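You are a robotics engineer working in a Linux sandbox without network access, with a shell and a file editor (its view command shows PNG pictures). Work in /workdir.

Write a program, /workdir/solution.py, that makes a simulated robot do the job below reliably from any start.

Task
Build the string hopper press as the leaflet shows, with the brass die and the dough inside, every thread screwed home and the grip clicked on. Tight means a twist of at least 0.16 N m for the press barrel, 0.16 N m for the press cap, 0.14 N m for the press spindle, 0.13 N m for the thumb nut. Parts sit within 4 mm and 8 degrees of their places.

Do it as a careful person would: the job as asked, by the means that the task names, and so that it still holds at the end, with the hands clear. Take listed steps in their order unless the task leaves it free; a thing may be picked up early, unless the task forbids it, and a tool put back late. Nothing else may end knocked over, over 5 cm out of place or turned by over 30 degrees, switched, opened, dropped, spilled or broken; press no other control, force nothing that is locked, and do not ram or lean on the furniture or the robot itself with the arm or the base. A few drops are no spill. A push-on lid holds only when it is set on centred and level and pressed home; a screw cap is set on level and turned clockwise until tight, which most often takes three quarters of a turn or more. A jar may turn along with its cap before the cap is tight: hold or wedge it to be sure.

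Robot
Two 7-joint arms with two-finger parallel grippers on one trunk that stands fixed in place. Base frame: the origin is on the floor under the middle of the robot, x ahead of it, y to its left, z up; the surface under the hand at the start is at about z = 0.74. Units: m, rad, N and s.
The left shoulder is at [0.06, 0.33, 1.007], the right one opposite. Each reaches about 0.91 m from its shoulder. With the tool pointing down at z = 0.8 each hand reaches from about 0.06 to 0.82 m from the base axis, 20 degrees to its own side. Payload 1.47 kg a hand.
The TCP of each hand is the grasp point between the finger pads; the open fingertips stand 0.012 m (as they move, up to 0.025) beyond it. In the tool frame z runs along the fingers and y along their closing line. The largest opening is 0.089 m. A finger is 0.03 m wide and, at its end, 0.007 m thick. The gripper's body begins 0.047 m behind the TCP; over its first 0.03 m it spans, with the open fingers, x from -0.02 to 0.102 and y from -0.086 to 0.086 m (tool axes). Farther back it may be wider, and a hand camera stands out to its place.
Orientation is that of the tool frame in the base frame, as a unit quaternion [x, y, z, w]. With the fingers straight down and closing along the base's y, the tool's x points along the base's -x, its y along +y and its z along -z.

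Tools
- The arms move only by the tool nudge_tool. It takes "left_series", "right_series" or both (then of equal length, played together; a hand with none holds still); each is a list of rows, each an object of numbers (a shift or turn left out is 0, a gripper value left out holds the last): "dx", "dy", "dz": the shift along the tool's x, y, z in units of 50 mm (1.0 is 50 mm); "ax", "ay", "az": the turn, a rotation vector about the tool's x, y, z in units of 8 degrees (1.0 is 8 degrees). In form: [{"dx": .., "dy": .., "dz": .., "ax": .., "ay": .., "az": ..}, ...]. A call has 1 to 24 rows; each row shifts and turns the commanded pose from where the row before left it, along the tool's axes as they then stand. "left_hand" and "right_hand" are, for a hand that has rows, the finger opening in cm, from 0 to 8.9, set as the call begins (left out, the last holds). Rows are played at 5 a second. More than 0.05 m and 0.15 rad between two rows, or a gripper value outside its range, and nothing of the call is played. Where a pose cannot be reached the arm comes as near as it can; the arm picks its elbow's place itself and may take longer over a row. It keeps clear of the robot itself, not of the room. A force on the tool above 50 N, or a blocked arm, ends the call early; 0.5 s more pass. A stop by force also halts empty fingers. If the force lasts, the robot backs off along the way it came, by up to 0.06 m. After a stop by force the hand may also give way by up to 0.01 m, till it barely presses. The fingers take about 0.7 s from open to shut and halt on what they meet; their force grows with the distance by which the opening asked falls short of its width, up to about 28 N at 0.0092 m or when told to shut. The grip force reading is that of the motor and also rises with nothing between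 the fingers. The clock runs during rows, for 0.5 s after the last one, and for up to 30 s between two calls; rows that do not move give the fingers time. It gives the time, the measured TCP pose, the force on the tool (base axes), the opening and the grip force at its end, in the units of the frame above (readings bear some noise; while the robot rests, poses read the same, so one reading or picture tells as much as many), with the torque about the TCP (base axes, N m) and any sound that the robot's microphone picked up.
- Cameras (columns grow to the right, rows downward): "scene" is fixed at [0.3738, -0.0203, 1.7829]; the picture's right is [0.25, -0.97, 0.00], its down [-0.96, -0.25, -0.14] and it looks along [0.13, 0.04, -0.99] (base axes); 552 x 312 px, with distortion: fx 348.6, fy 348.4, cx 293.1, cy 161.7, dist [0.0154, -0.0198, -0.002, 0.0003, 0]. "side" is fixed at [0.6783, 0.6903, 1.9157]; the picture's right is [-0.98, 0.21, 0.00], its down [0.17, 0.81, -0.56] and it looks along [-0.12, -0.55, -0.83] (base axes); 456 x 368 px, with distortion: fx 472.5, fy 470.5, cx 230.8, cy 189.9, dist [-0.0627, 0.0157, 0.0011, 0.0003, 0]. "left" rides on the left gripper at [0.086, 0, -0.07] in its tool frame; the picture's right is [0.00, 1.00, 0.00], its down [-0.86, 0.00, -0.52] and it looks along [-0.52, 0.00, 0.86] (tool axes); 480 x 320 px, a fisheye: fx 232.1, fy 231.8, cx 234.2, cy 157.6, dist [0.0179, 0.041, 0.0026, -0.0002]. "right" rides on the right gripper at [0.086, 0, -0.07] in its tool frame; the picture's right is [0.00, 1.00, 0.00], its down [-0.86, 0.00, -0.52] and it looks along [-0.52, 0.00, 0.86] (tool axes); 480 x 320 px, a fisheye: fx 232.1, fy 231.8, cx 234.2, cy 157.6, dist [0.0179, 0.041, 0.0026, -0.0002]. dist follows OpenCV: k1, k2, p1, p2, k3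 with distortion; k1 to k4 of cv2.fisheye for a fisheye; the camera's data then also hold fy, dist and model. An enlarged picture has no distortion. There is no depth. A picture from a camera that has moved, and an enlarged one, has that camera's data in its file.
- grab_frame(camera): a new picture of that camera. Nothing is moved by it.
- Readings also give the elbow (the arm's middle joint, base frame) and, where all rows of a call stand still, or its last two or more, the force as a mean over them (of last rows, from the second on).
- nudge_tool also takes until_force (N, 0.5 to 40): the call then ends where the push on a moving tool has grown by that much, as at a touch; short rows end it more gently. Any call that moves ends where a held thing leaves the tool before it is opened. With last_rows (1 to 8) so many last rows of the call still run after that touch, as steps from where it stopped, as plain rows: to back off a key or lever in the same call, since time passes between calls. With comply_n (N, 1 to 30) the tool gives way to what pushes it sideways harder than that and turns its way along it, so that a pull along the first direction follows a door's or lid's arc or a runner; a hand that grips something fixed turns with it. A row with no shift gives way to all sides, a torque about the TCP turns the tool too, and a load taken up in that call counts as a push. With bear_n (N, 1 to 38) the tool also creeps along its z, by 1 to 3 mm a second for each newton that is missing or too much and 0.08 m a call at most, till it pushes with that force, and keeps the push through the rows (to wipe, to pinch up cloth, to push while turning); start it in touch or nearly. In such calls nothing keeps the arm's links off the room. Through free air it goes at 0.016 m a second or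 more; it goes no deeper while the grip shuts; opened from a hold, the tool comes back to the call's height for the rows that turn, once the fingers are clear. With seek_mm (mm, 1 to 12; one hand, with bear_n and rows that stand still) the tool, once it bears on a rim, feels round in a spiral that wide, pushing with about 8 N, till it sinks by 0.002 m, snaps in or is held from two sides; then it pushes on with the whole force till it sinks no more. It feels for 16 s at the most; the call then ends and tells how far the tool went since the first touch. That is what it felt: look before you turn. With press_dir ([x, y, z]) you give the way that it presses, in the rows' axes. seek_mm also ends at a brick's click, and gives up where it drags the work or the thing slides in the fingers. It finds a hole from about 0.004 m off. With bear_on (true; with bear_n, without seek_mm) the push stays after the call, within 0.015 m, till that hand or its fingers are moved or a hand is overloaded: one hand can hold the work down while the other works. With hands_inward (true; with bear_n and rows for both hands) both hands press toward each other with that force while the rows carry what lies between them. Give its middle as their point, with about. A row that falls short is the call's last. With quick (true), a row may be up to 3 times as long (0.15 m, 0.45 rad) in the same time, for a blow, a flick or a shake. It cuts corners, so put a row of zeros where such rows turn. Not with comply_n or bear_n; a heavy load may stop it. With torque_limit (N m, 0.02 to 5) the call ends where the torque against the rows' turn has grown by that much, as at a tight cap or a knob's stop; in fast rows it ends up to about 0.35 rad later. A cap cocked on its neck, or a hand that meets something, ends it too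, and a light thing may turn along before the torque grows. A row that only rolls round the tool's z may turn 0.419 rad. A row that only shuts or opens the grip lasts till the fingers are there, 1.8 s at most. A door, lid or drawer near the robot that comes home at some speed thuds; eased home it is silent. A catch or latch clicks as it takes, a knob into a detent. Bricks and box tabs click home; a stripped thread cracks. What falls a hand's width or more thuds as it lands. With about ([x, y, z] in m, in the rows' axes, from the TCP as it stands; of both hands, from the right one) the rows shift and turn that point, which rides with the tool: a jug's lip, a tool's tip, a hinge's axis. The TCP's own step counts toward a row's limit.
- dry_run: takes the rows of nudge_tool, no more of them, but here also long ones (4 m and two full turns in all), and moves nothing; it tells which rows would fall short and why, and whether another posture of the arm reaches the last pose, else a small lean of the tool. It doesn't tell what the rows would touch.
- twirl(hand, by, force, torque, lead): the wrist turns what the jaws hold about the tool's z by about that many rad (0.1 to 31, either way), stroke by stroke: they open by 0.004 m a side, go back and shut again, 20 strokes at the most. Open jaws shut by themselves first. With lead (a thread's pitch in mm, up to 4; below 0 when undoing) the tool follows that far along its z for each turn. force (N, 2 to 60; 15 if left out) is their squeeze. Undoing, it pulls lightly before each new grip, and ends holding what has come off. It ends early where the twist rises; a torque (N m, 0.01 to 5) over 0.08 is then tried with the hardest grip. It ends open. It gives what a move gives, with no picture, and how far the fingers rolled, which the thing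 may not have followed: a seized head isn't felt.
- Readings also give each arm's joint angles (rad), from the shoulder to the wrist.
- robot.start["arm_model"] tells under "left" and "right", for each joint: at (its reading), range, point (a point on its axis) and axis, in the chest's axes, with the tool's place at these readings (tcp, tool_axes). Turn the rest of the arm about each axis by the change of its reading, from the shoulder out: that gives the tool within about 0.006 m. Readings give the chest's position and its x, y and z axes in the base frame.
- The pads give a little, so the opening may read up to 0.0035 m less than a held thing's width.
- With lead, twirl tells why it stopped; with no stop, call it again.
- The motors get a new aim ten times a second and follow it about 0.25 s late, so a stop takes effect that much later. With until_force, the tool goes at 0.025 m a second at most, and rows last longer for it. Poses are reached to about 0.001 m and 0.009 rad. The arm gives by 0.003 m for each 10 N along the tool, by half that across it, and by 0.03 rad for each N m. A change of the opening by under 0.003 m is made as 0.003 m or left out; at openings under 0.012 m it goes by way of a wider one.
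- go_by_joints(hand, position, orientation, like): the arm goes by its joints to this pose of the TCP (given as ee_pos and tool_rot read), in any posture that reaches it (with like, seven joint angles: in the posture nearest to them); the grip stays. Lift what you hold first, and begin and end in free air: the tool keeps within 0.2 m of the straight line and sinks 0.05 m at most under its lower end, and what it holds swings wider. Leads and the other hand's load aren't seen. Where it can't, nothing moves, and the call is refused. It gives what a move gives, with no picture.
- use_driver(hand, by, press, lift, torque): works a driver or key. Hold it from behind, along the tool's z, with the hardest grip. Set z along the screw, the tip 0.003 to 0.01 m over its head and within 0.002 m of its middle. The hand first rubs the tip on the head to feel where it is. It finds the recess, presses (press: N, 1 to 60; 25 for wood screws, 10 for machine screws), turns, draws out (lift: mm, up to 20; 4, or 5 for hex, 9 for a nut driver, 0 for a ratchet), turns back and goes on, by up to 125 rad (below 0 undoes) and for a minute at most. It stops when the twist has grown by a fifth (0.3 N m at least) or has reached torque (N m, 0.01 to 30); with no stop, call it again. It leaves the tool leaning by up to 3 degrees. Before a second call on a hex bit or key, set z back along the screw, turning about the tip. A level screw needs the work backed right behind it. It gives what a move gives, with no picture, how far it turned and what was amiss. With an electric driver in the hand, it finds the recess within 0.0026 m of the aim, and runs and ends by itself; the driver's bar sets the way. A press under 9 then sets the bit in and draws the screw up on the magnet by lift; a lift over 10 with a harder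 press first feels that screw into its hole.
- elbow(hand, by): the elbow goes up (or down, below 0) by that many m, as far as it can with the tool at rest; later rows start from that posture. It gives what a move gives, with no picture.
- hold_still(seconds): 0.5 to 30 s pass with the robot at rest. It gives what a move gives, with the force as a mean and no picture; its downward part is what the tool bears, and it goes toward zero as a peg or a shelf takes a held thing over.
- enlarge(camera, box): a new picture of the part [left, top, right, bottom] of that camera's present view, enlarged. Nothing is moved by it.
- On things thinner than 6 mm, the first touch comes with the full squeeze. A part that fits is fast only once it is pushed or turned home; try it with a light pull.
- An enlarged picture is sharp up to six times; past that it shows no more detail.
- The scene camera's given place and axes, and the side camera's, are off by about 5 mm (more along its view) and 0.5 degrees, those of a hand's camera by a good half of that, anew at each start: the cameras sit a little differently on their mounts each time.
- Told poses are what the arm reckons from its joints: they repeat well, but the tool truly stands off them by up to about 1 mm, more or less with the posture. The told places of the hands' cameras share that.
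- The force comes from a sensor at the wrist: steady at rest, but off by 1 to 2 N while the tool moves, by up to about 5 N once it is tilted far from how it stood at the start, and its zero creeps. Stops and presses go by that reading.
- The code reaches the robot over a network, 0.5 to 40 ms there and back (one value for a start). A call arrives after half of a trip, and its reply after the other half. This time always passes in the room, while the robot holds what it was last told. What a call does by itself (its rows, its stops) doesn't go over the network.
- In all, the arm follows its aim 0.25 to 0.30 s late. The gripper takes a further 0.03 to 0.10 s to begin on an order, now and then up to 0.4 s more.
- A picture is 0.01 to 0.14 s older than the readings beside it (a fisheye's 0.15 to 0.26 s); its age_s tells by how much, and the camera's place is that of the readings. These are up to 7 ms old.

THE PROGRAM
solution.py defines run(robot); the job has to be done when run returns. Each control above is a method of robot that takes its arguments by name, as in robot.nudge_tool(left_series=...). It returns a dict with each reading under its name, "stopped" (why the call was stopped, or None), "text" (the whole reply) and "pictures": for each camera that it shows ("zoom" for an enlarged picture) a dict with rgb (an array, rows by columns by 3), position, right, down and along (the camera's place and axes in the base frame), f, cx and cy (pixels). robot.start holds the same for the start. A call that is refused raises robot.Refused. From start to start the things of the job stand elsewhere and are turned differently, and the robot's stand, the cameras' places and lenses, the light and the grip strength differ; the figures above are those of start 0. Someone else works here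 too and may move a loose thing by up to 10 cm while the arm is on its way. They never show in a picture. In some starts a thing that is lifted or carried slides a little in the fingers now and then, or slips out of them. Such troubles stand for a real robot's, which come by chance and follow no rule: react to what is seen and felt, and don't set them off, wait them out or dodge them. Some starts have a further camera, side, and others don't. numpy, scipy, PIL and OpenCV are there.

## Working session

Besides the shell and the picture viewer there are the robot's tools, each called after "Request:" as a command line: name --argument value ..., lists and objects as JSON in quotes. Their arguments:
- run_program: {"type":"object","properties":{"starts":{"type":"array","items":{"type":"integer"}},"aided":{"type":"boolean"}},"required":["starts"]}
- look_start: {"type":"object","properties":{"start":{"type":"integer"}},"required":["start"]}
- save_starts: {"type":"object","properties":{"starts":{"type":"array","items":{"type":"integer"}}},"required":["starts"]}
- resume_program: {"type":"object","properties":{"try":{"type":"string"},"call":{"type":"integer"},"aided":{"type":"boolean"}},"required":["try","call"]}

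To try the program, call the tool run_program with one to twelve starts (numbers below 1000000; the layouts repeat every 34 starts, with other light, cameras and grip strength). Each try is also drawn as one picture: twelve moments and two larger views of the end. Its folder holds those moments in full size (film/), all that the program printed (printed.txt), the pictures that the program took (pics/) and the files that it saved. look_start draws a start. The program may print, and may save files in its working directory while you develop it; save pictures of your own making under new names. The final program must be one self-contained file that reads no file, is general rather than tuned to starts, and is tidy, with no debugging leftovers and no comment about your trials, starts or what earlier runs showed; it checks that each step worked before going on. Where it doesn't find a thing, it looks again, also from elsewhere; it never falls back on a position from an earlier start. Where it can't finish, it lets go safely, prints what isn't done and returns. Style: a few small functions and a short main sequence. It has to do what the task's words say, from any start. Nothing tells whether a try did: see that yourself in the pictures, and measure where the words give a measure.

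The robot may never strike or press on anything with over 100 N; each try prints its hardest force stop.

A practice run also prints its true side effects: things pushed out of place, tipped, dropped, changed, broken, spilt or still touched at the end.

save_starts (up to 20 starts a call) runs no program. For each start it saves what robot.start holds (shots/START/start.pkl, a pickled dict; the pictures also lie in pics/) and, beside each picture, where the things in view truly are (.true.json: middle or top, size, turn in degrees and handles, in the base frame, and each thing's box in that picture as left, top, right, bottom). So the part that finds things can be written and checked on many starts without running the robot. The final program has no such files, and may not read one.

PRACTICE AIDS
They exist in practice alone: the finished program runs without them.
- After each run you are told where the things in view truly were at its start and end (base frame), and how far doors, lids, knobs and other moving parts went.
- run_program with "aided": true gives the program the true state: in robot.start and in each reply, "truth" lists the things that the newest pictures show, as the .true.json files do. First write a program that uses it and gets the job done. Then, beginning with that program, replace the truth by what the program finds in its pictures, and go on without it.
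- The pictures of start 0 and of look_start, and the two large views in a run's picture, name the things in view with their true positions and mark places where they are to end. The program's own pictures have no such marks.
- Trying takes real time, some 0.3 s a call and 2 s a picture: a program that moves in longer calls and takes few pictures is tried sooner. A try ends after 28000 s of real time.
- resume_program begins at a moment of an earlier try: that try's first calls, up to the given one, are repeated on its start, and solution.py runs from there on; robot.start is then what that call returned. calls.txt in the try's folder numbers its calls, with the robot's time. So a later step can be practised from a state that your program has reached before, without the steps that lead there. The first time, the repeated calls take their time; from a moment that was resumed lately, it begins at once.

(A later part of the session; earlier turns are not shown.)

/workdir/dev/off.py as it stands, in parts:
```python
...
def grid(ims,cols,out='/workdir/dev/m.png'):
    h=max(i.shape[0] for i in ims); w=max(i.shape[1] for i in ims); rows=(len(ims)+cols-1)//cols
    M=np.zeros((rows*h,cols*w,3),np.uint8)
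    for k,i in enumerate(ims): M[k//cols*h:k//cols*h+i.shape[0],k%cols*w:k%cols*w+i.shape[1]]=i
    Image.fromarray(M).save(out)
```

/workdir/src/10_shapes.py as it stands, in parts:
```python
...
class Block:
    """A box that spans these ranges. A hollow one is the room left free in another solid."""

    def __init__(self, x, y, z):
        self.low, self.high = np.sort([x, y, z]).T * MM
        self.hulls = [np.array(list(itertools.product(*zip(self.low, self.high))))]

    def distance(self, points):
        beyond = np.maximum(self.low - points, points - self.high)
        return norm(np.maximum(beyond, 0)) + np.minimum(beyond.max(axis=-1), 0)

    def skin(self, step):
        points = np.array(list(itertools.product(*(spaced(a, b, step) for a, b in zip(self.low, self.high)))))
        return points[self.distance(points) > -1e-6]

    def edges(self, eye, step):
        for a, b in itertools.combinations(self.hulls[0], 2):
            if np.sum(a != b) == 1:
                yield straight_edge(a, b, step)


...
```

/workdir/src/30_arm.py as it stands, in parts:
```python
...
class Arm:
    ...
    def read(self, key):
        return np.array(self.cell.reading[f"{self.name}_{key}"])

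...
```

```bash
cd /workdir; cat src/20_vision.py src/30_arm.py dev/collect.py dev/off.py dev/build.sh
```

```text
# ---------------------------------------------------------------- pictures

def colours(rgb):
    """Log brightness and two log colour ratios."""
    red, green, blue = cv2.split(np.log(cv2.GaussianBlur(np.float32(rgb), (0, 0), 0.8) + 6))
    return cv2.merge([(red + green) / 2, red - green, green - blue])


def sample(image, pixels):
    return cv2.remap(image, np.float32(pixels), None, cv2.INTER_LINEAR, borderMode=cv2.BORDER_REPLICATE)


@dataclass
class View:
    """An undistorted picture: its colours, counted from the board's, its camera's pose and lens,
    the pose of the tool that carries the camera, and the things that may be in the way."""
    colours: np.ndarray
    camera: np.ndarray
    focus: float
    centre: np.ndarray
    tool: np.ndarray
    blockers: dict

    @property
    def eye(self):
        return self.camera[:3, 3]

    @property
    def shape(self):
        return self.colours.shape[:2]

    def project(self, points):
        local = apply(inverse(self.camera), points)
        return local[..., :2] / np.maximum(local[..., 2:], 0.005) * self.focus + self.centre

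    def at_height(self, pixels, height):
        flat = (pixels - self.centre) / self.focus
        rays = np.concatenate([flat, np.ones_like(flat[..., :1])], axis=-1) @ self.camera[:3, :3].T
        return self.eye + rays * (height - self.eye[2]) / np.minimum(rays[..., 2:], -0.01)

    def scale(self, point):
        """Pixels to the metre at that point."""
        return self.focus / max((point - self.eye) @ self.camera[:3, 2], 0.02)


# ---------------------------------------------------------------- the arms

class Cell:
    """The robot's last reading, what it has heard, and where the things were last seen."""

    def __init__(self, robot):
        self.robot, self.reading, self.heard = robot, robot.start, ""
        self.places = {TABLE: pose(TABLE_TOP * Z)}
        self.mounted = []
        self.arms = [Arm(self, "left", 1), Arm(self, "right", -1)]

    def call(self, control, **arguments):
        self.reading = getattr(self.robot, control)(**arguments)
        self.heard += " ".join(line for line in self.reading["text"].splitlines() if "heard" in line)
        return self.reading

    def all_but(self, *things):
        return {thing: where for thing, where in self.places.items() if thing not in things}


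def camera_pose(picture):
    axes = np.column_stack([picture["right"], picture["down"], picture["along"]])
    return pose(picture["position"], Rotation.from_matrix(axes).as_matrix())


class Arm:
    """One arm with its hand and camera. Its load is the part that it holds, with the tool's pose in
    that part's frame."""

    def __init__(self, cell, name, side):
        self.cell, self.name, self.side, self.load = cell, name, side, None
        model = cell.reading["arm_model"][name]
        chest = pose(cell.reading["chest position"], np.transpose(cell.reading["chest axes"]))
        self.zero, self.limits = np.array(model["at"]), np.array(model["range"]).T
        self.pivots, self.axles = apply(chest, np.array(model["point"])), unit(model["axis"] @ chest[:3, :3].T)
        self.home = chest @ pose(model["tcp"], Rotation.from_matrix(np.transpose(model["tool_axes"])).as_matrix())
        self.lens = cell.reading["pictures"][name]
        self.camera = inverse(self.tool) @ camera_pose(self.lens)
        self.correction, self.board_colour = np.eye(4), np.zeros(3, np.float32)

    def read(self, key):
        return np.array(self.cell.reading[f"{self.name}_{key}"])

    @property
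    def tool(self):
        return pose(self.read("ee_pos"), Rotation.from_quat(self.read("tool_rot")).as_matrix())

    @property
    def opening(self):
        return float(self.read("gripper_width"))

    def forward(self, joints):
        """The tool's poses, and the joints' places and axes, for rows of joint angles."""
        axes, shift, pivots, axles = np.tile(np.eye(3), (len(joints), 1, 1)), 0, [], []
        for pivot, axle, angles in zip(self.pivots, self.axles, (joints - self.zero).T):
            pivots.append(axes @ pivot + shift)
            axles.append(axes @ axle)
            axes = axes @ turn(angles[:, None] * axle)
            shift = pivots[-1] - axes @ pivot
        return pose(shift, axes) @ self.home, np.stack(pivots, axis=1), np.stack(axles, axis=1)

    def solve(self, goals, seed=None):
        """Joint angles for a stack of poses, elbow up, and how awkward they are (infinite: out of reach)."""
        joints = np.tile([0, 0.2, 0, 1.6, 0, 1.2, 0.0], (len(goals), 1)) if seed is None else seed.copy()
        if seed is None:
            wrists = goals[:, :3, 3] - 0.25 * goals[:, :3, 2] - self.pivots[0]
            joints[:, 0] = np.arctan2(wrists[:, 1], wrists[:, 0]) * self.axles[0, 2]
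            tools, _, axles = self.forward(joints)
            joints[:, 6] = turn_between(tools, goals)[:, 2] * np.sum(axles[:, 6] * tools[:, :3, 2], axis=1)
        for count in range(24):
            tools, pivots, axles = self.forward(joints)
            twist = (tools[:, :3, :3] @ turn_between(tools, goals)[..., None])[..., 0]
            error = np.hstack([goals[:, :3, 3] - tools[:, :3, 3], twist / 4])[..., None]
            effect = np.concatenate([np.cross(axles, tools[:, None, :3, 3] - pivots), axles / 4], axis=2)
            effect[:, 2] = 0
            step = (effect @ np.linalg.solve(effect.swapaxes(1, 2) @ effect + 4e-4 * np.eye(6), error))[..., 0]
            joints += step / np.maximum(1, np.abs(step).max(axis=1, keepdims=True) / 0.4)
        joints = (joints + np.pi) % (2 * np.pi) - np.pi
        slack = np.minimum(joints - self.limits[0], self.limits[1] - joints).min(axis=1)
        slack = np.min([slack, joints[:, 3] - 0.4, np.abs(joints[:, 5]) - 0.15, 1.7 - np.abs(joints[:, 0])], axis=0)
        reached = (norm(error[..., 0]) < MM) & (slack > 0.1)
        return joints, np.where(reached, 0.1 / np.maximum(slack, 0.1), np.inf)

    def limbs(self, joints):
        """Balls that stand for the forearm and the wrist."""
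        tools, pivots, _ = self.forward(joints)
        flange = apply(tools, -0.16 * Z[None])[:, 0]
        chain = [*np.linspace(pivots[:, 3], pivots[:, 5], 7), *np.linspace(pivots[:, 6], flange, 3)]
        return np.stack(chain, axis=1), np.array([0.07] * 7 + [0.06, 0.055, 0.05])

    def room(self, joints, opening, things, load=None, tools=None, thin=1):
        """For rows of joint angles: how far the arm, the hand and its load keep from these things
        and from the other arm."""
        _, points, margins = hand_shape(round(opening / MM))
        points, margins = points[::thin], margins[::thin]
        if load:
            points = np.vstack([points, apply(inverse(load[1]), load[0].skin)])
            margins = np.pad(margins, (0, len(points) - len(margins)))
        points = apply(self.forward(joints)[0] if tools is None else tools, points)
        balls, radii = self.limbs(joints)
        other, = (arm for arm in self.cell.arms if arm is not self)
        others = np.vstack([other.limbs(other.read("joint angles")[None])[0][0], apply(other.tool, [-0.06 * Z])])
        apart = norm(np.concatenate([balls, points[:, ::40]], axis=1)[:, :, None] - others).min(axis=(1, 2)) - 0.15
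        return np.min([(distance_to(things, points, 0.03) - margins).min(axis=1), apart,
                       (distance_to(things, balls, 0.1) - radii).min(axis=1)], axis=0)

    def play(self, poses, opening=None, **options):
        """Moves the tool through these poses, one a row. Gives the reason if that ended early."""
        poses = np.array([self.tool, *poses])
        steps = inverse(poses[:-1]) @ poses[1:]
        values = np.hstack([steps[:, :3, 3] / 0.05, turn_between(poses[:-1], poses[1:]) / (8 * DEG)])
        rows = [dict(zip(("dx", "dy", "dz", "ax", "ay", "az"), row)) for row in values.tolist()]
        if opening is not None:
            options[self.name + "_hand"] = float(opening * 100)
        for first in range(0, len(rows), 24):
            stopped = self.cell.call("nudge_tool", **{self.name + "_series": rows[first:first + 24]}, **options)["stopped"]
            if stopped:
                return stopped

    def line(self, goal, step=0.03, **options):
        """Moves straight to the goal. With options such as until_force the move may end early."""
        start, vector = self.tool, turn_between(self.tool, goal)
        count = int(max(norm(goal[:3, 3] - start[:3, 3]) / step, norm(vector) / 0.14)) + 1
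        shares = np.arange(1, count + 1)[:, None] / count
        stopped = self.play(pose(start[:3, 3] + shares * (goal - start)[:3, 3], start[:3, :3] @ turn(shares * vector)),
                            **options)
        if stopped and "as was asked" not in stopped:
            raise Trouble(stopped)
        return stopped

    def stay(self, rows=1, **options):
        return self.play([self.tool] * rows, **options)

    def swing(self, joints):
        """Goes straight in joint space, by the robot's own control or else row by row."""
        goal = self.forward(joints[None])[0][0]
        try:
            stopped = self.cell.call("go_by_joints", hand=self.name, position=goal[:3, 3].tolist(), like=joints.tolist(),
                                     orientation=Rotation.from_matrix(goal[:3, :3]).as_quat().tolist())["stopped"]
        except self.cell.robot.Refused:
            stopped = self.play(self.forward(spaced(self.read("joint angles"), joints, 0.05)[1:])[0])
        if stopped:
            raise Trouble(stopped)

    def detours(self, joints):
        """Postures above this one, drawn back toward the shoulder."""
        tool = self.forward(joints[None])[0][0]
        back = unit((self.pivots[0] - tool[:3, 3]) * (X + Y))
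        goals = shifted(tool, np.array([0.06, 0.13, 0.22])[:, None] * Z + np.array([0.01, 0.05, 0.12])[:, None] * back)
        found, costs = self.solve(goals, np.tile(joints * [1, 1, 0, 1, 1, 1, 1], (3, 1)))
        return [[]] + [[posture] for posture in found[np.isfinite(costs)]]

    def travel(self, joints):
        """Goes to these joint angles by the shortest way that keeps clear of everything."""
        things = self.cell.all_but(self.load and self.load[0])
        start = self.read("joint angles")
        needed = min(12 * MM, *(self.room(np.array([start, joints]), self.opening, things, self.load, thin=3) - MM))
        routes = [np.array([start, *up, *down, joints]) for up in self.detours(start) for down in self.detours(joints)]
        for route in sorted(routes, key=lambda route: norm(np.diff(route[:, :4], axis=0)).sum() + 0.1 * len(route)):
            path = np.vstack([spaced(a, b, 0.04) for a, b in zip(route, route[1:])])
            if self.room(path, self.opening, things, self.load, thin=3).min() >= needed:
                for posture in route[1:]:
                    self.swing(posture)
                return
        raise Trouble(f"no free way for the {self.name} arm")

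    def go(self, goals, costs=0):
        """Travels to the easiest of these poses that is free, and gives its number."""
        joints, awkward = self.solve(goals)
        costs = costs + awkward + 0.15 * np.abs(joints - self.read("joint angles")).max(axis=1)
        things = self.cell.all_but(self.load and self.load[0])
        for k in np.argsort(costs)[:np.isfinite(costs).sum()]:
            if self.room(joints[[k]], self.opening, things, self.load, thin=3)[0] > 15 * MM:
                self.travel(joints[k])
                return k
        raise Trouble(f"no free pose for the {self.name} arm")

    def park(self):
        self.travel(np.array([-0.5, -0.6, 0, 2.0, 0, 1.7, 0]))

    def look(self, point, radius):
        """An enlarged picture of what lies within that radius of the point."""
        ray = apply(inverse(self.tool @ self.camera @ self.correction), point)
        off = angle_between(ray, Z)
        bent = off * np.polyval([*self.lens["dist"][::-1], 1], off**2)
        middle = unit(ray[:2]) * bent * self.lens["f"] + [self.lens["cx"], self.lens["cy"]]
        half = np.clip(np.arctan(radius / norm(ray)) * self.lens["f"], 27, 150)
        middle = np.clip(middle, half, np.array(self.lens["rgb"].shape[1::-1]) - half)
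        picture = self.cell.call("enlarge", camera=self.name, box=[int(v) for v in (*middle - half, *middle + half)])
        picture = picture["pictures"]["zoom"]
        blockers = {**self.cell.places, hand_shape(round(self.opening / MM))[0]: self.tool}
        return View(colours(picture["rgb"]) - self.board_colour, camera_pose(picture) @ self.correction, picture["f"],
                    np.array([picture["cx"], picture["cy"]]), self.tool, blockers)

    def look_from(self, point, radius, offsets, costs=0):
        """Looks at the point from the easiest of these offsets; gives the view and the offset taken."""
        cameras = np.array([pose(point + offset, frame(-offset)) for offset in offsets])[:, None] @ spins(12)
        chosen = self.go(cameras.reshape(-1, 4, 4) @ inverse(self.camera), np.repeat(costs + np.zeros(len(offsets)), 12))
        self.stay()
        return self.look(point, radius), offsets[chosen // 12]

import pickle
def run(robot):
    cell=Cell(robot); L,R=cell.arms; T={}
    def learn(r):
        for t in r.get('truth',[]): T[t['name']]=t
    learn(robot.start); shots=[]
    def keep(tag,arm,view):
        learn(cell.reading)
        shots.append(dict(tag=tag,arm=arm.name,rgb=cell.reading['pictures']['zoom']['rgb'],camera=view.camera,focus=view.focus,centre=view.centre,tool=view.tool,opening=arm.opening))
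    for arm,y in ((L,0.28),(R,-0.28),(R,0.0)):
        if y==0: L.park()
        v,_=arm.look_from(np.array([0.67,y,BOARD_TOP]),0.27,[0.45*Z]); keep('survey',arm,v)
    b=T['beech board']; cell.places[BOARD]=pose([*b['centre'][:2],TABLE_TOP])
    cell.places[LEAFLET]=pose([b['centre'][0]+0.18,b['centre'][1],TABLE_TOP],turn(Y*31*DEG))
    S=np.array([*T['press stand']['centre'][:2],BOARD_TOP]); cell.places[STAND]=cell.places[LEGS]=pose(S)
    names={'brass die':DIE,'press barrel':BARREL,'rice dough roll':DOUGH,'press piston':PISTON,'press cap':CAP,'press spindle':SPINDLE,'press crank':CRANK,'thumb nut':NUT,'crank grip':GRIP}
    ball=Thing('ball','',[Lathed((0,0),(45,0),(45,90),(0,90))]); cell.places[ball]=pose([*T['press barrel']['centre'][:2],BOARD_TOP])
    for arm in (R,L):
        neck=S+0.092*Z; out=unit((neck-arm.pivots[0])*(X+Y))
        for roll,height,back in ((-110,.06,0),(0,.06,0),(110,.06,0),(0,.15,.05),(0,.08,-1)):
            leans=np.array([0,12,24,36])+(25 if back<0 else 0); back=max(back,0)
            goals=np.array([pose(neck+height*Z-back*out,turn(np.cross(out,Z)*a*DEG)@frame(-Z,turn(Z*roll*DEG)@out)) for a in leans])
            try:
                arm.go(goals,leans/10); arm.stay(); keep('calib',arm,arm.look(neck,0.05))
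            except Trouble as e: print('calib',arm.name,roll,e)
        for n,part in names.items():
            c=np.array(T[n]['centre'])
            if (c[1]>0)!=(arm is L): continue
            az=np.arange(12)*30*DEG; costs=np.zeros(12)
            for k,tilt in enumerate((30,35,50)):
                offs=0.24*(heading(az)*np.sin(tilt*DEG)+Z*np.cos(tilt*DEG))
                blocked=distance_to({t:cell.places[t] for t in (STAND,LEGS,LEAFLET)},c+offs[:,None]*np.linspace(0.2,1,12)[:,None]).min(axis=1)<0.015
                try:
                    v,o=arm.look_from(c,part.radius+0.025,offs,costs+5*blocked); keep(part.name,arm,v)
                    costs+=3*(angle_between(offs*(X+Y),o*(X+Y))<65*DEG)
                except Trouble as e: print(n,k,e)
        arm.park()
    pickle.dump(dict(shots=shots,truth=T),open('data.pkl','wb')); print('t',cell.reading['t'],len(shots))
import json,glob,sys,time,pickle
from PIL import Image
for f in sorted(glob.glob('/workdir/src/[0-9]*.py')): exec(compile(open(f).read(),f,'exec'))
sys.path.insert(0,'/workdir/dev'); from truth import truth
np.set_printoptions(precision=4,suppress=True,linewidth=200)
class FakeRobot:
    class Refused(Exception): pass
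    def __init__(s,n): s.start=pickle.load(open(f'/workdir/shots/{n}/start.pkl','rb'))
def grid(ims,cols,out='/workdir/dev/m.png'):
    h=max(i.shape[0] for i in ims); w=max(i.shape[1] for i in ims); rows=(len(ims)+cols-1)//cols
    M=np.zeros((rows*h,cols*w,3),np.uint8)
    for k,i in enumerate(ims): M[k//cols*h:k//cols*h+i.shape[0],k%cols*w:k%cols*w+i.shape[1]]=i
    Image.fromarray(M).save(out)
#!/bin/sh
# usage: build.sh [extra dev files...]
cd /workdir; cat src/[0-9]*.py "$@" > solution.py; python -m py_compile solution.py
```

```bash
cd /workdir; python - <<'E'
import re
s=open('src/30_arm.py').read()
s=s.replace("""        self.reading = getattr(self.robot, control)(**arguments)
        self.heard += " ".join(line for line in self.reading["text"].splitlines() if "heard" in line)
        return self.reading
""","""        reply = getattr(self.robot, control)(**arguments)
        self.reading = {**self.reading, **reply}
        self.heard += " ".join(line for line in reply["text"].splitlines() if "heard" in line)
        return reply
""")
open('src/30_arm.py','w').write(s)
s=open('src/10_shapes.py').read()
s=s.replace("A box that spans these ranges. A hollow one is the room left free in another solid.","A box that spans these ranges.")
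open('src/10_shapes.py','w').write(s)
E
sh dev/build.sh dev/collect.py; cat dev/truth.py; cat runs/022_start41/printed.txt | tail -20
```

```text
import json,glob
def truth(s):
    d={}
    for f in glob.glob(f'/workdir/shots/{s}/pics/*.true.json'):
        for t in json.load(open(f))['things']:
            if 'size' in t: d.setdefault(t['name'],t)
    return d
if __name__=='__main__':
    T=[truth(s) for s in range(34)]
    names=sorted({n for t in T for n in t})
    for n in names:
        if n in('beech board','brass die','crank grip'): continue
        print(n, {tuple(t[n]['size']) for t in T if n in t})
        print('  '+' | '.join(f"{s}:{t[n]['centre'][0]:.2f},{t[n]['centre'][1]:.2f},{t[n]['centre'][2]:.3f} y{t[n]['yaw']:.0f} t{t[n]['tilt']}" for s,t in enumerate(T) if n in t))
  File "<frozen runpy>", line 203, in _run_module_as_main
  File "<frozen runpy>", line 88, in _run_code
  File "solution.py", line 559, in run
    v,_=arm.look_from(np.array([0.67,y,BOARD_TOP]),0.27,[0.45*Z]); keep('survey',arm,v)
        ~~~~~~~~~~~~~^^^^^^^^^^^^^^^^^^^^^^^^^^^^^^^^^^^^^^^^^^^^
  File "solution.py", line 546, in look_from
    return self.look(point, radius), offsets[chosen // 12]
           ~~~~~~~~~^^^^^^^^^^^^^^^
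  File "solution.py", line 537, in look
    blockers = {**self.cell.places, hand_shape(round(self.opening / MM))[0]: self.tool}
                                                     ^^^^^^^^^^^^
  File "solution.py", line 396, in opening
    return float(self.read("gripper_width"))
                 ~~~~~~~~~^^^^^^^^^^^^^^^^^
  File "solution.py", line 388, in read
    return np.array(self.cell.reading[f"{self.name}_{key}"])
                    ~~~~~~~~~~~~~~~~~^^^^^^^^^^^^^^^^^^^^^^
KeyError: 'left_gripper_width'
```

Request:
run_program --starts '[41]' --aided true

```text
start 41: the program ran to its end; ended at 129 s after 125 calls; force stops 0; side effects: none; picture: runs/023_start41/film.png
truly, at the start (base frame, m): press stand middle [0.688, 0.049, 0.796], turned 85.0 degrees; brass die middle [0.58, 0.238, 0.757], turned -90.0 degrees; rice dough roll middle [0.722, 0.353, 0.772], turned 45.0 degrees; press piston middle [0.653, 0.178, 0.76], turned 160.0 degrees; press crank middle [0.506, 0.232, 0.759], turned 58.0 degrees; press barrel middle [0.751, 0.209, 0.792], turned 89.0 degrees; press cap middle [0.673, -0.092, 0.767], turned 24.0 degrees; press spindle middle [0.799, -0.081, 0.761], turned 6.0 degrees; thumb nut middle [0.61, -0.262, 0.749], turned 166.0 degrees; crank grip middle [0.737, -0.279, 0.751], turned 96.0 degrees; beech board middle [0.663, 0.07, 0.757], turned -91.0 degrees; steel star die middle [0.578, 0.307, 0.757], turned 89.0 degrees
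truly, at the end (base frame, m): press stand middle [0.688, 0.049, 0.796], turned 85.0 degrees; brass die middle [0.58, 0.238, 0.757], turned -90.0 degrees; rice dough roll middle [0.722, 0.353, 0.772], turned 45.0 degrees; press piston middle [0.653, 0.178, 0.76], turned 160.0 degrees; press crank middle [0.506, 0.232, 0.759], turned 58.0 degrees; press barrel middle [0.751, 0.209, 0.792], turned 89.0 degrees; press cap middle [0.673, -0.092, 0.767], turned 24.0 degrees; press spindle middle [0.799, -0.081, 0.761], turned 6.0 degrees; thumb nut middle [0.61, -0.262, 0.749], turned 166.0 degrees; crank grip middle [0.737, -0.279, 0.751], turned 96.0 degrees
t 128.8 40
```

```bash
cd /workdir; ls runs/023_start41; cat > dev/showdata.py <<'E'
import sys; sys.path.insert(0,'/workdir/dev')
from off import *
d=pickle.load(open(sys.argv[1]+'/data.pkl','rb'))
ims=[]
for k,s in enumerate(d['shots']):
    im=cv2.resize(s['rgb'],(200,200),interpolation=cv2.INTER_AREA); cv2.putText(im,f"{k} {s['tag']}",(2,12),0,0.4,(255,0,0)); ims.append(im)
grid(ims,8)
E
python dev/showdata.py runs/023_start41
```

```text
calls.txt
data.pkl
film
film.png
pics
printed.txt
solution.py
```

View /workdir/dev/m.png

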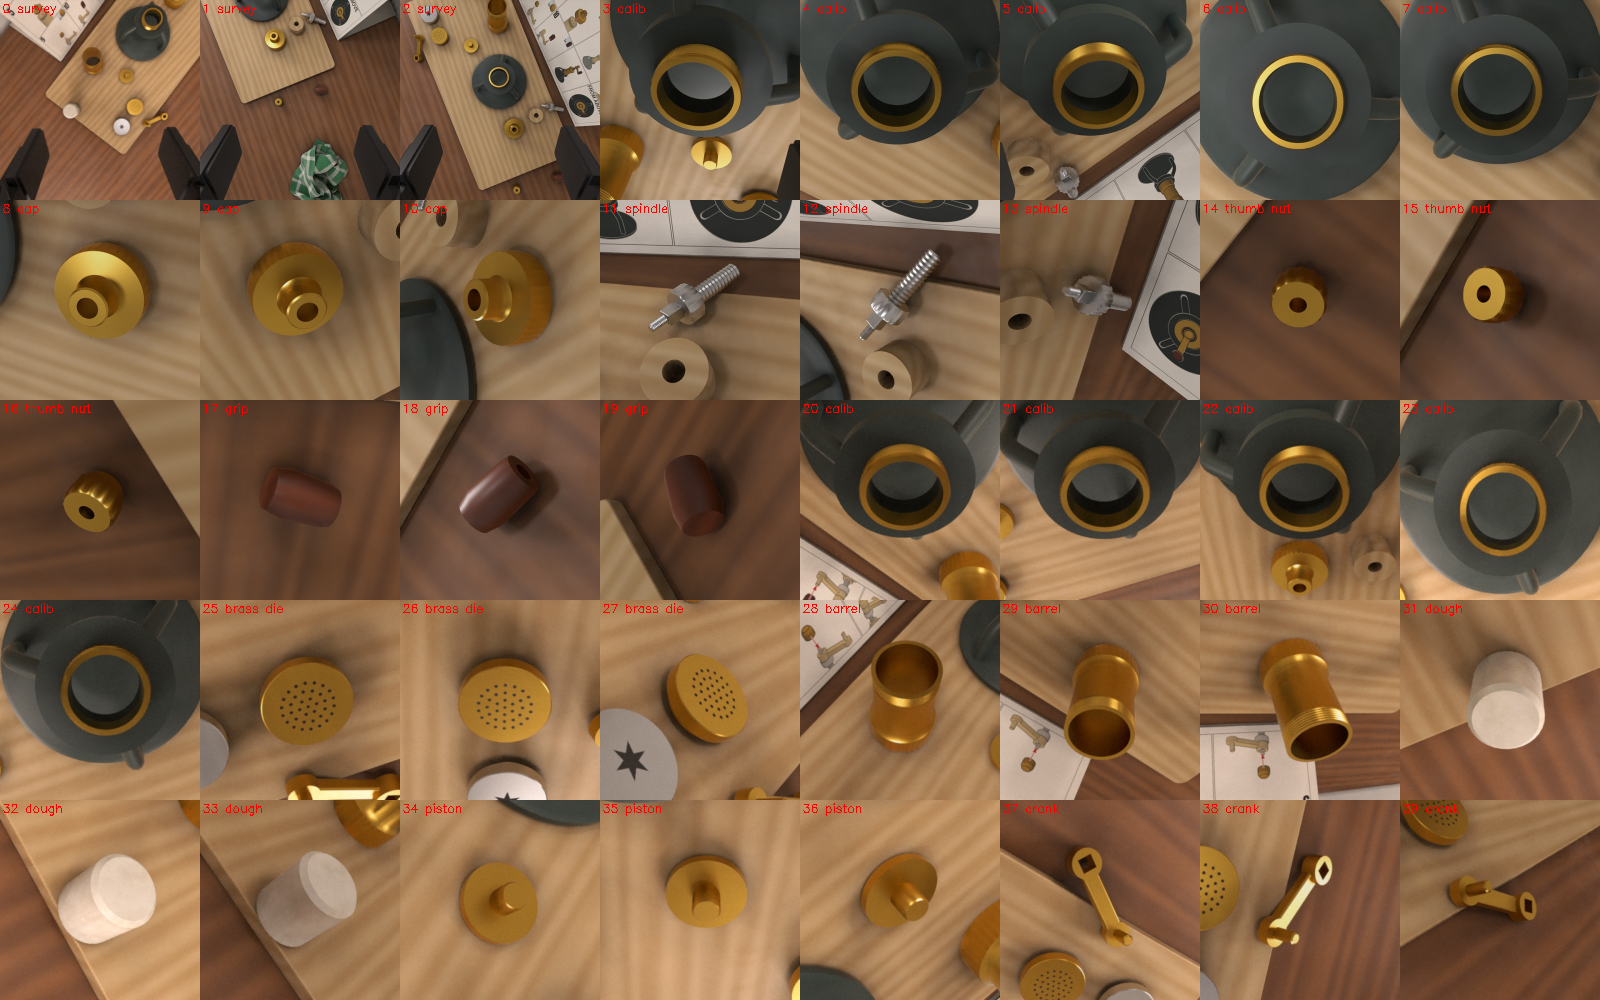

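Request:
run_program --starts '[35,44,50,51,55,56,64,65,39,42]' --aided true

```text
start 35: the program ran to its end; ended at 133 s after 126 calls; force stops 0; side effects: none; picture: runs/024_start35/film.png
truly, at the start (base frame, m): press stand middle [0.609, 0.005, 0.796], turned -91.0 degrees; brass die middle [0.592, 0.314, 0.754], turned -172.0 degrees; rice dough roll middle [0.722, 0.271, 0.772], turned -128.0 degrees; press piston middle [0.62, 0.165, 0.76], turned 161.0 degrees; press crank middle [0.465, -0.138, 0.762], turned -167.0 degrees; press barrel middle [0.71, 0.184, 0.777], turned -115.0 degrees; press cap middle [0.598, -0.135, 0.767], turned 89.0 degrees; press spindle middle [0.723, -0.209, 0.762], turned -23.0 degrees; thumb nut middle [0.591, -0.221, 0.759], turned -161.0 degrees; crank grip middle [0.544, -0.198, 0.761], turned -93.0 degrees; steel star die middle [0.522, 0.241, 0.757], turned 89.0 degrees; beech board middle [0.609, 0.005, 0.757], turned -91.0 degrees
truly, at the end (base frame, m): press stand middle [0.609, 0.005, 0.796], turned -91.0 degrees; brass die middle [0.592, 0.314, 0.754], turned -172.0 degrees; rice dough roll middle [0.722, 0.271, 0.772], turned -128.0 degrees; press piston middle [0.62, 0.165, 0.76], turned 161.0 degrees; press crank middle [0.465, -0.138, 0.762], turned -167.0 degrees; press barrel middle [0.71, 0.184, 0.777], turned -115.0 degrees; press cap middle [0.598, -0.135, 0.767], turned 89.0 degrees; press spindle middle [0.723, -0.209, 0.762], turned -23.0 degrees; thumb nut middle [0.591, -0.221, 0.759], turned -161.0 degrees; crank grip middle [0.544, -0.198, 0.761], turned -93.0 degrees
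t 133.1 40

start 44: the program ran to its end; ended at 136 s after 126 calls; force stops 0; side effects: none; picture: runs/024_start44/film.png
truly, at the start (base frame, m): press stand middle [0.663, 0.053, 0.796], turned -90.0 degrees; brass die middle [0.509, 0.189, 0.755], turned -137.0 degrees; rice dough roll middle [0.73, 0.406, 0.76], turned -7.0 degrees; press piston middle [0.645, 0.182, 0.76], turned 53.0 degrees; press crank middle [0.57, -0.16, 0.762], turned -77.0 degrees; press barrel middle [0.748, 0.193, 0.792], turned 90.0 degrees; press cap middle [0.769, -0.161, 0.767], turned 99.0 degrees; press spindle middle [0.75, -0.055, 0.762], turned 11.0 degrees; thumb nut middle [0.514, -0.127, 0.759], turned -56.0 degrees; crank grip middle [0.775, -0.273, 0.751], turned 143.0 degrees; steel star die middle [0.573, 0.288, 0.757], turned 90.0 degrees; beech board middle [0.663, 0.053, 0.757], turned -90.0 degrees
truly, at the end (base frame, m): press stand middle [0.663, 0.053, 0.796], turned -90.0 degrees; brass die middle [0.509, 0.189, 0.755], turned -137.0 degrees; rice dough roll middle [0.73, 0.406, 0.76], turned -7.0 degrees; press piston middle [0.645, 0.182, 0.76], turned 53.0 degrees; press crank middle [0.57, -0.16, 0.762], turned -77.0 degrees; press barrel middle [0.748, 0.193, 0.792], turned 90.0 degrees; press cap middle [0.769, -0.161, 0.767], turned 99.0 degrees; press spindle middle [0.75, -0.055, 0.762], turned 11.0 degrees; thumb nut middle [0.514, -0.127, 0.759], turned -56.0 degrees; crank grip middle [0.775, -0.273, 0.751], turned 143.0 degrees
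t 135.5 40

start 50: the program ran to its end; ended at 131 s after 126 calls; force stops 0; side effects: none; picture: runs/024_start50/film.png
truly, at the start (base frame, m): press stand middle [0.613, -0.047, 0.796], turned -90.0 degrees; brass die middle [0.523, 0.088, 0.757], turned 90.0 degrees; rice dough roll middle [0.721, 0.178, 0.772], turned 161.0 degrees; press piston middle [0.638, 0.161, 0.76], turned 83.0 degrees; press crank middle [0.72, -0.297, 0.762], turned 57.0 degrees; press barrel middle [0.741, 0.098, 0.777], turned -93.0 degrees; press cap middle [0.62, -0.227, 0.767], turned 1.0 degrees; press spindle middle [0.756, -0.019, 0.762], turned -164.0 degrees; thumb nut middle [0.653, -0.366, 0.75], turned 178.0 degrees; crank grip middle [0.684, -0.389, 0.751], turned -93.0 degrees; beech board middle [0.613, -0.047, 0.757], turned -90.0 degrees
truly, at the end (base frame, m): press stand middle [0.613, -0.047, 0.796], turned -90.0 degrees; brass die middle [0.523, 0.088, 0.757], turned 90.0 degrees; rice dough roll middle [0.721, 0.178, 0.772], turned 161.0 degrees; press piston middle [0.638, 0.161, 0.76], turned 83.0 degrees; press crank middle [0.72, -0.297, 0.762], turned 57.0 degrees; press barrel middle [0.741, 0.098, 0.777], turned -93.0 degrees; press cap middle [0.62, -0.227, 0.767], turned 1.0 degrees; press spindle middle [0.756, -0.019, 0.762], turned -164.0 degrees; thumb nut middle [0.653, -0.366, 0.75], turned 178.0 degrees; crank grip middle [0.684, -0.389, 0.751], turned -93.0 degrees
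t 131.4 40

start 51: the program ran to its end; ended at 133 s after 124 calls; force stops 0; side effects: none; picture: runs/024_start51/film.png
truly, at the start (base frame, m): press stand middle [0.713, -0.047, 0.796], turned -90.0 degrees; brass die middle [0.579, 0.094, 0.757], turned 34.0 degrees; rice dough roll middle [0.741, 0.303, 0.76], turned 3.0 degrees; press piston middle [0.736, 0.128, 0.76], turned -97.0 degrees; press crank middle [0.633, -0.296, 0.762], turned 72.0 degrees; press barrel middle [0.837, -0.054, 0.777], turned -138.0 degrees; press cap middle [0.713, -0.207, 0.767], turned -61.0 degrees; press spindle middle [0.857, 0.008, 0.76], turned -75.0 degrees; thumb nut middle [0.683, -0.278, 0.759], turned -35.0 degrees; crank grip middle [0.677, -0.376, 0.751], turned -133.0 degrees; steel star die middle [0.623, 0.188, 0.757], turned 90.0 degrees
truly, at the end (base frame, m): press stand middle [0.713, -0.047, 0.796], turned -90.0 degrees; brass die middle [0.579, 0.094, 0.757], turned 34.0 degrees; rice dough roll middle [0.741, 0.303, 0.76], turned 3.0 degrees; press piston middle [0.736, 0.128, 0.76], turned -97.0 degrees; press crank middle [0.633, -0.296, 0.762], turned 72.0 degrees; press barrel middle [0.837, -0.054, 0.777], turned -138.0 degrees; press cap middle [0.713, -0.207, 0.767], turned -61.0 degrees; press spindle middle [0.857, 0.008, 0.76], turned -75.0 degrees; thumb nut middle [0.683, -0.278, 0.759], turned -35.0 degrees; crank grip middle [0.677, -0.376, 0.751], turned -133.0 degrees
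t 133.2 40

start 55: the program ran to its end; ended at 134 s after 126 calls; force stops 0; side effects: none; picture: runs/024_start55/film.png
truly, at the start (base frame, m): press stand middle [0.603, -0.006, 0.796], turned -91.0 degrees; brass die middle [0.528, 0.158, 0.757], turned -53.0 degrees; rice dough roll middle [0.684, 0.34, 0.76], turned 176.0 degrees; press piston middle [0.623, 0.152, 0.76], turned -145.0 degrees; press crank middle [0.62, -0.253, 0.762], turned -68.0 degrees; press barrel middle [0.72, 0.129, 0.777], turned 163.0 degrees; press cap middle [0.604, -0.135, 0.767], turned -17.0 degrees; press spindle middle [0.685, -0.158, 0.788], turned 89.0 degrees; thumb nut middle [0.669, -0.32, 0.75], turned -4.0 degrees; crank grip middle [0.504, -0.144, 0.761], turned 177.0 degrees; beech board middle [0.603, -0.006, 0.757], turned -91.0 degrees; steel star die middle [0.518, 0.231, 0.757], turned 89.0 degrees
truly, at the end (base frame, m): press stand middle [0.603, -0.006, 0.796], turned -91.0 degrees; brass die middle [0.528, 0.158, 0.757], turned -53.0 degrees; rice dough roll middle [0.684, 0.34, 0.76], turned 176.0 degrees; press piston middle [0.623, 0.152, 0.76], turned -145.0 degrees; press crank middle [0.62, -0.253, 0.762], turned -68.0 degrees; press barrel middle [0.72, 0.129, 0.777], turned 163.0 degrees; press cap middle [0.604, -0.135, 0.767], turned -17.0 degrees; press spindle middle [0.685, -0.158, 0.788], turned 89.0 degrees; thumb nut middle [0.669, -0.32, 0.75], turned -4.0 degrees; crank grip middle [0.504, -0.144, 0.761], turned 177.0 degrees
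t 133.9 40

start 56: the program ran to its end; ended at 138 s after 128 calls; force stops 0; side effects: none; picture: runs/024_start56/film.png
truly, at the start (base frame, m): press stand middle [0.607, 0.062, 0.796], turned -92.0 degrees; brass die middle [0.599, 0.336, 0.757], turned 85.0 degrees; rice dough roll middle [0.718, 0.407, 0.76], turned -178.0 degrees; press piston middle [0.608, 0.202, 0.76], turned 88.0 degrees; press crank middle [0.641, -0.246, 0.76], turned -36.0 degrees; press barrel middle [0.681, 0.215, 0.777], turned -143.0 degrees; press cap middle [0.591, -0.078, 0.767], turned 88.0 degrees; press spindle middle [0.711, -0.11, 0.762], turned -142.0 degrees; thumb nut middle [0.528, -0.168, 0.759], turned -7.0 degrees; crank grip middle [0.717, -0.193, 0.761], turned 93.0 degrees; steel star die middle [0.527, 0.3, 0.757], turned 88.0 degrees
truly, at the end (base frame, m): press stand middle [0.607, 0.062, 0.796], turned -92.0 degrees; brass die middle [0.599, 0.336, 0.757], turned 85.0 degrees; rice dough roll middle [0.718, 0.407, 0.76], turned -178.0 degrees; press piston middle [0.608, 0.202, 0.76], turned 88.0 degrees; press crank middle [0.641, -0.246, 0.76], turned -36.0 degrees; press barrel middle [0.681, 0.215, 0.777], turned -143.0 degrees; press cap middle [0.591, -0.078, 0.767], turned 88.0 degrees; press spindle middle [0.711, -0.11, 0.762], turned -142.0 degrees; thumb nut middle [0.528, -0.168, 0.759], turned -7.0 degrees; crank grip middle [0.717, -0.193, 0.761], turned 93.0 degrees
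t 137.6 40

start 64: the program ran to its end; ended at 135 s after 125 calls; force stops 0; side effects: none; picture: runs/024_start64/film.png
truly, at the start (base frame, m): press stand middle [0.643, 0.035, 0.796], turned -180.0 degrees; brass die middle [0.479, 0.196, 0.757], turned 51.0 degrees; rice dough roll middle [0.728, 0.303, 0.772], turned 144.0 degrees; press piston middle [0.607, 0.179, 0.76], turned 90.0 degrees; press crank middle [0.551, -0.293, 0.752], turned -177.0 degrees; press barrel middle [0.725, 0.188, 0.777], turned 63.0 degrees; press cap middle [0.615, -0.108, 0.767], turned 110.0 degrees; press spindle middle [0.728, -0.138, 0.762], turned 11.0 degrees; thumb nut middle [0.451, -0.127, 0.754], turned -39.0 degrees; crank grip middle [0.622, -0.197, 0.761], turned 122.0 degrees; steel star die middle [0.522, 0.275, 0.757], turned 90.0 degrees; beech board middle [0.612, 0.039, 0.757], turned -90.0 degrees; green napkin middle [0.588, -0.513, 0.763], its own corners [[0.603, -0.517, 0.741], [0.621, -0.41, 0.741], [0.556, -0.445, 0.754], [0.571, -0.633, 0.741]], 23% lying open
truly, at the end (base frame, m): press stand middle [0.643, 0.035, 0.796], turned -180.0 degrees; brass die middle [0.479, 0.196, 0.757], turned 51.0 degrees; rice dough roll middle [0.728, 0.303, 0.772], turned 144.0 degrees; press piston middle [0.607, 0.179, 0.76], turned 90.0 degrees; press crank middle [0.551, -0.293, 0.752], turned -177.0 degrees; press barrel middle [0.725, 0.188, 0.777], turned 63.0 degrees; press cap middle [0.615, -0.108, 0.767], turned 110.0 degrees; press spindle middle [0.728, -0.138, 0.762], turned 11.0 degrees; thumb nut middle [0.451, -0.127, 0.754], turned -39.0 degrees; crank grip middle [0.622, -0.197, 0.761], turned 122.0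 degrees
t 134.7 40

start 65: the program ran to its end; ended at 139 s after 125 calls; force stops 0; side effects: none; picture: runs/024_start65/film.png
truly, at the start (base frame, m): press stand middle [0.656, 0.012, 0.796], turned -91.0 degrees; brass die middle [0.496, 0.157, 0.753], turned 58.0 degrees; rice dough roll middle [0.711, 0.31, 0.772], turned 173.0 degrees; press piston middle [0.711, 0.222, 0.76], turned -128.0 degrees; press crank middle [0.723, -0.303, 0.758], turned -27.0 degrees; press barrel middle [0.743, 0.151, 0.792], turned 89.0 degrees; press cap middle [0.647, -0.153, 0.767], turned 136.0 degrees; press spindle middle [0.742, -0.1, 0.762], turned 19.0 degrees; thumb nut middle [0.633, -0.321, 0.749], turned 37.0 degrees; crank grip middle [0.514, -0.196, 0.761], turned 2.0 degrees; steel star die middle [0.569, 0.248, 0.757], turned 89.0 degrees; beech board middle [0.656, 0.012, 0.757], turned -91.0 degrees
truly, at the end (base frame, m): press stand middle [0.656, 0.012, 0.796], turned -91.0 degrees; brass die middle [0.496, 0.157, 0.753], turned 58.0 degrees; rice dough roll middle [0.711, 0.31, 0.772], turned 173.0 degrees; press piston middle [0.711, 0.222, 0.76], turned -128.0 degrees; press crank middle [0.723, -0.303, 0.758], turned -27.0 degrees; press barrel middle [0.743, 0.151, 0.792], turned 89.0 degrees; press cap middle [0.647, -0.153, 0.767], turned 136.0 degrees; press spindle middle [0.742, -0.1, 0.762], turned 19.0 degrees; thumb nut middle [0.633, -0.321, 0.749], turned 37.0 degrees; crank grip middle [0.514, -0.196, 0.761], turned 2.0 degrees
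t 139.0 40

start 39: the program ran to its end; ended at 127 s after 124 calls; force stops 0; side effects: none; picture: runs/024_start39/film.png
truly, at the start (base frame, m): press stand middle [0.625, -0.012, 0.796], turned 178.0 degrees; brass die middle [0.551, 0.155, 0.757], turned -146.0 degrees; rice dough roll middle [0.7, 0.294, 0.772], turned 107.0 degrees; press piston middle [0.73, 0.218, 0.76], turned 126.0 degrees; press crank middle [0.452, -0.186, 0.758], turned 100.0 degrees; press barrel middle [0.711, 0.13, 0.777], turned 147.0 degrees; press cap middle [0.618, -0.215, 0.767], turned -15.0 degrees; press spindle middle [0.725, -0.166, 0.762], turned 5.0 degrees; thumb nut middle [0.712, -0.289, 0.759], turned -116.0 degrees; crank grip middle [0.546, -0.279, 0.761], turned -24.0 degrees; steel star die middle [0.523, 0.238, 0.757], turned 90.0 degrees; beech board middle [0.613, 0.003, 0.757], turned -90.0 degrees
truly, at the end (base frame, m): press stand middle [0.625, -0.012, 0.796], turned 178.0 degrees; brass die middle [0.551, 0.155, 0.757], turned -146.0 degrees; rice dough roll middle [0.7, 0.294, 0.772], turned 107.0 degrees; press piston middle [0.73, 0.218, 0.76], turned 126.0 degrees; press crank middle [0.452, -0.186, 0.758], turned 100.0 degrees; press barrel middle [0.711, 0.13, 0.777], turned 147.0 degrees; press cap middle [0.618, -0.215, 0.767], turned -15.0 degrees; press spindle middle [0.725, -0.166, 0.762], turned 5.0 degrees; thumb nut middle [0.712, -0.289, 0.759], turned -116.0 degrees; crank grip middle [0.546, -0.279, 0.761], turned -24.0 degrees
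t 126.7 40

start 42: the program ran to its end; ended at 139 s after 125 calls; force stops 0; side effects: none; picture: runs/024_start42/film.png
truly, at the start (base frame, m): press stand middle [0.663, 0.003, 0.796], turned -90.0 degrees; brass die middle [0.516, 0.16, 0.757], turned 99.0 degrees; rice dough roll middle [0.71, 0.266, 0.772], turned -157.0 degrees; press piston middle [0.678, 0.133, 0.76], turned 131.0 degrees; press crank middle [0.501, -0.204, 0.756], turned -89.0 degrees; press barrel middle [0.764, 0.172, 0.777], turned 35.0 degrees; press cap middle [0.666, -0.131, 0.767], turned 118.0 degrees; press spindle middle [0.776, -0.091, 0.762], turned -87.0 degrees; thumb nut middle [0.647, -0.337, 0.749], turned -61.0 degrees; crank grip middle [0.554, -0.138, 0.761], turned 110.0 degrees
truly, at the end (base frame, m): press stand middle [0.663, 0.003, 0.796], turned -90.0 degrees; brass die middle [0.516, 0.16, 0.757], turned 99.0 degrees; rice dough roll middle [0.71, 0.266, 0.772], turned -157.0 degrees; press piston middle [0.678, 0.133, 0.76], turned 131.0 degrees; press crank middle [0.501, -0.204, 0.756], turned -89.0 degrees; press barrel middle [0.764, 0.172, 0.777], turned 35.0 degrees; press cap middle [0.666, -0.131, 0.767], turned 118.0 degrees; press spindle middle [0.776, -0.091, 0.762], turned -87.0 degrees; thumb nut middle [0.647, -0.337, 0.749], turned -61.0 degrees; crank grip middle [0.554, -0.138, 0.761], turned 110.0 degrees
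t 139.4 40
```

```bash
cd /workdir; cat > dev/t.py <<'E'
import sys; sys.path.insert(0,'/workdir/dev')
from off import *
ims=[]
for r in sorted(glob.glob('runs/024_*'))[:8]:
    d=pickle.load(open(r+'/data.pkl','rb'))
    for s in d['shots'][:3]:
        im=cv2.resize(s['rgb'],(300,300),interpolation=cv2.INTER_AREA); cv2.putText(im,r[-7:],(2,12),0,0.4,(255,255,0)); ims.append(im)
grid(ims,6)
print(d['shots'][0]['focus'],d['shots'][0]['centre'],d['shots'][12]['focus'],d['shots'][12]['centre'])
E
python dev/t.py
```

```text
365.2 [241.3 242.3] 890.0 [240.7 240. ]
```

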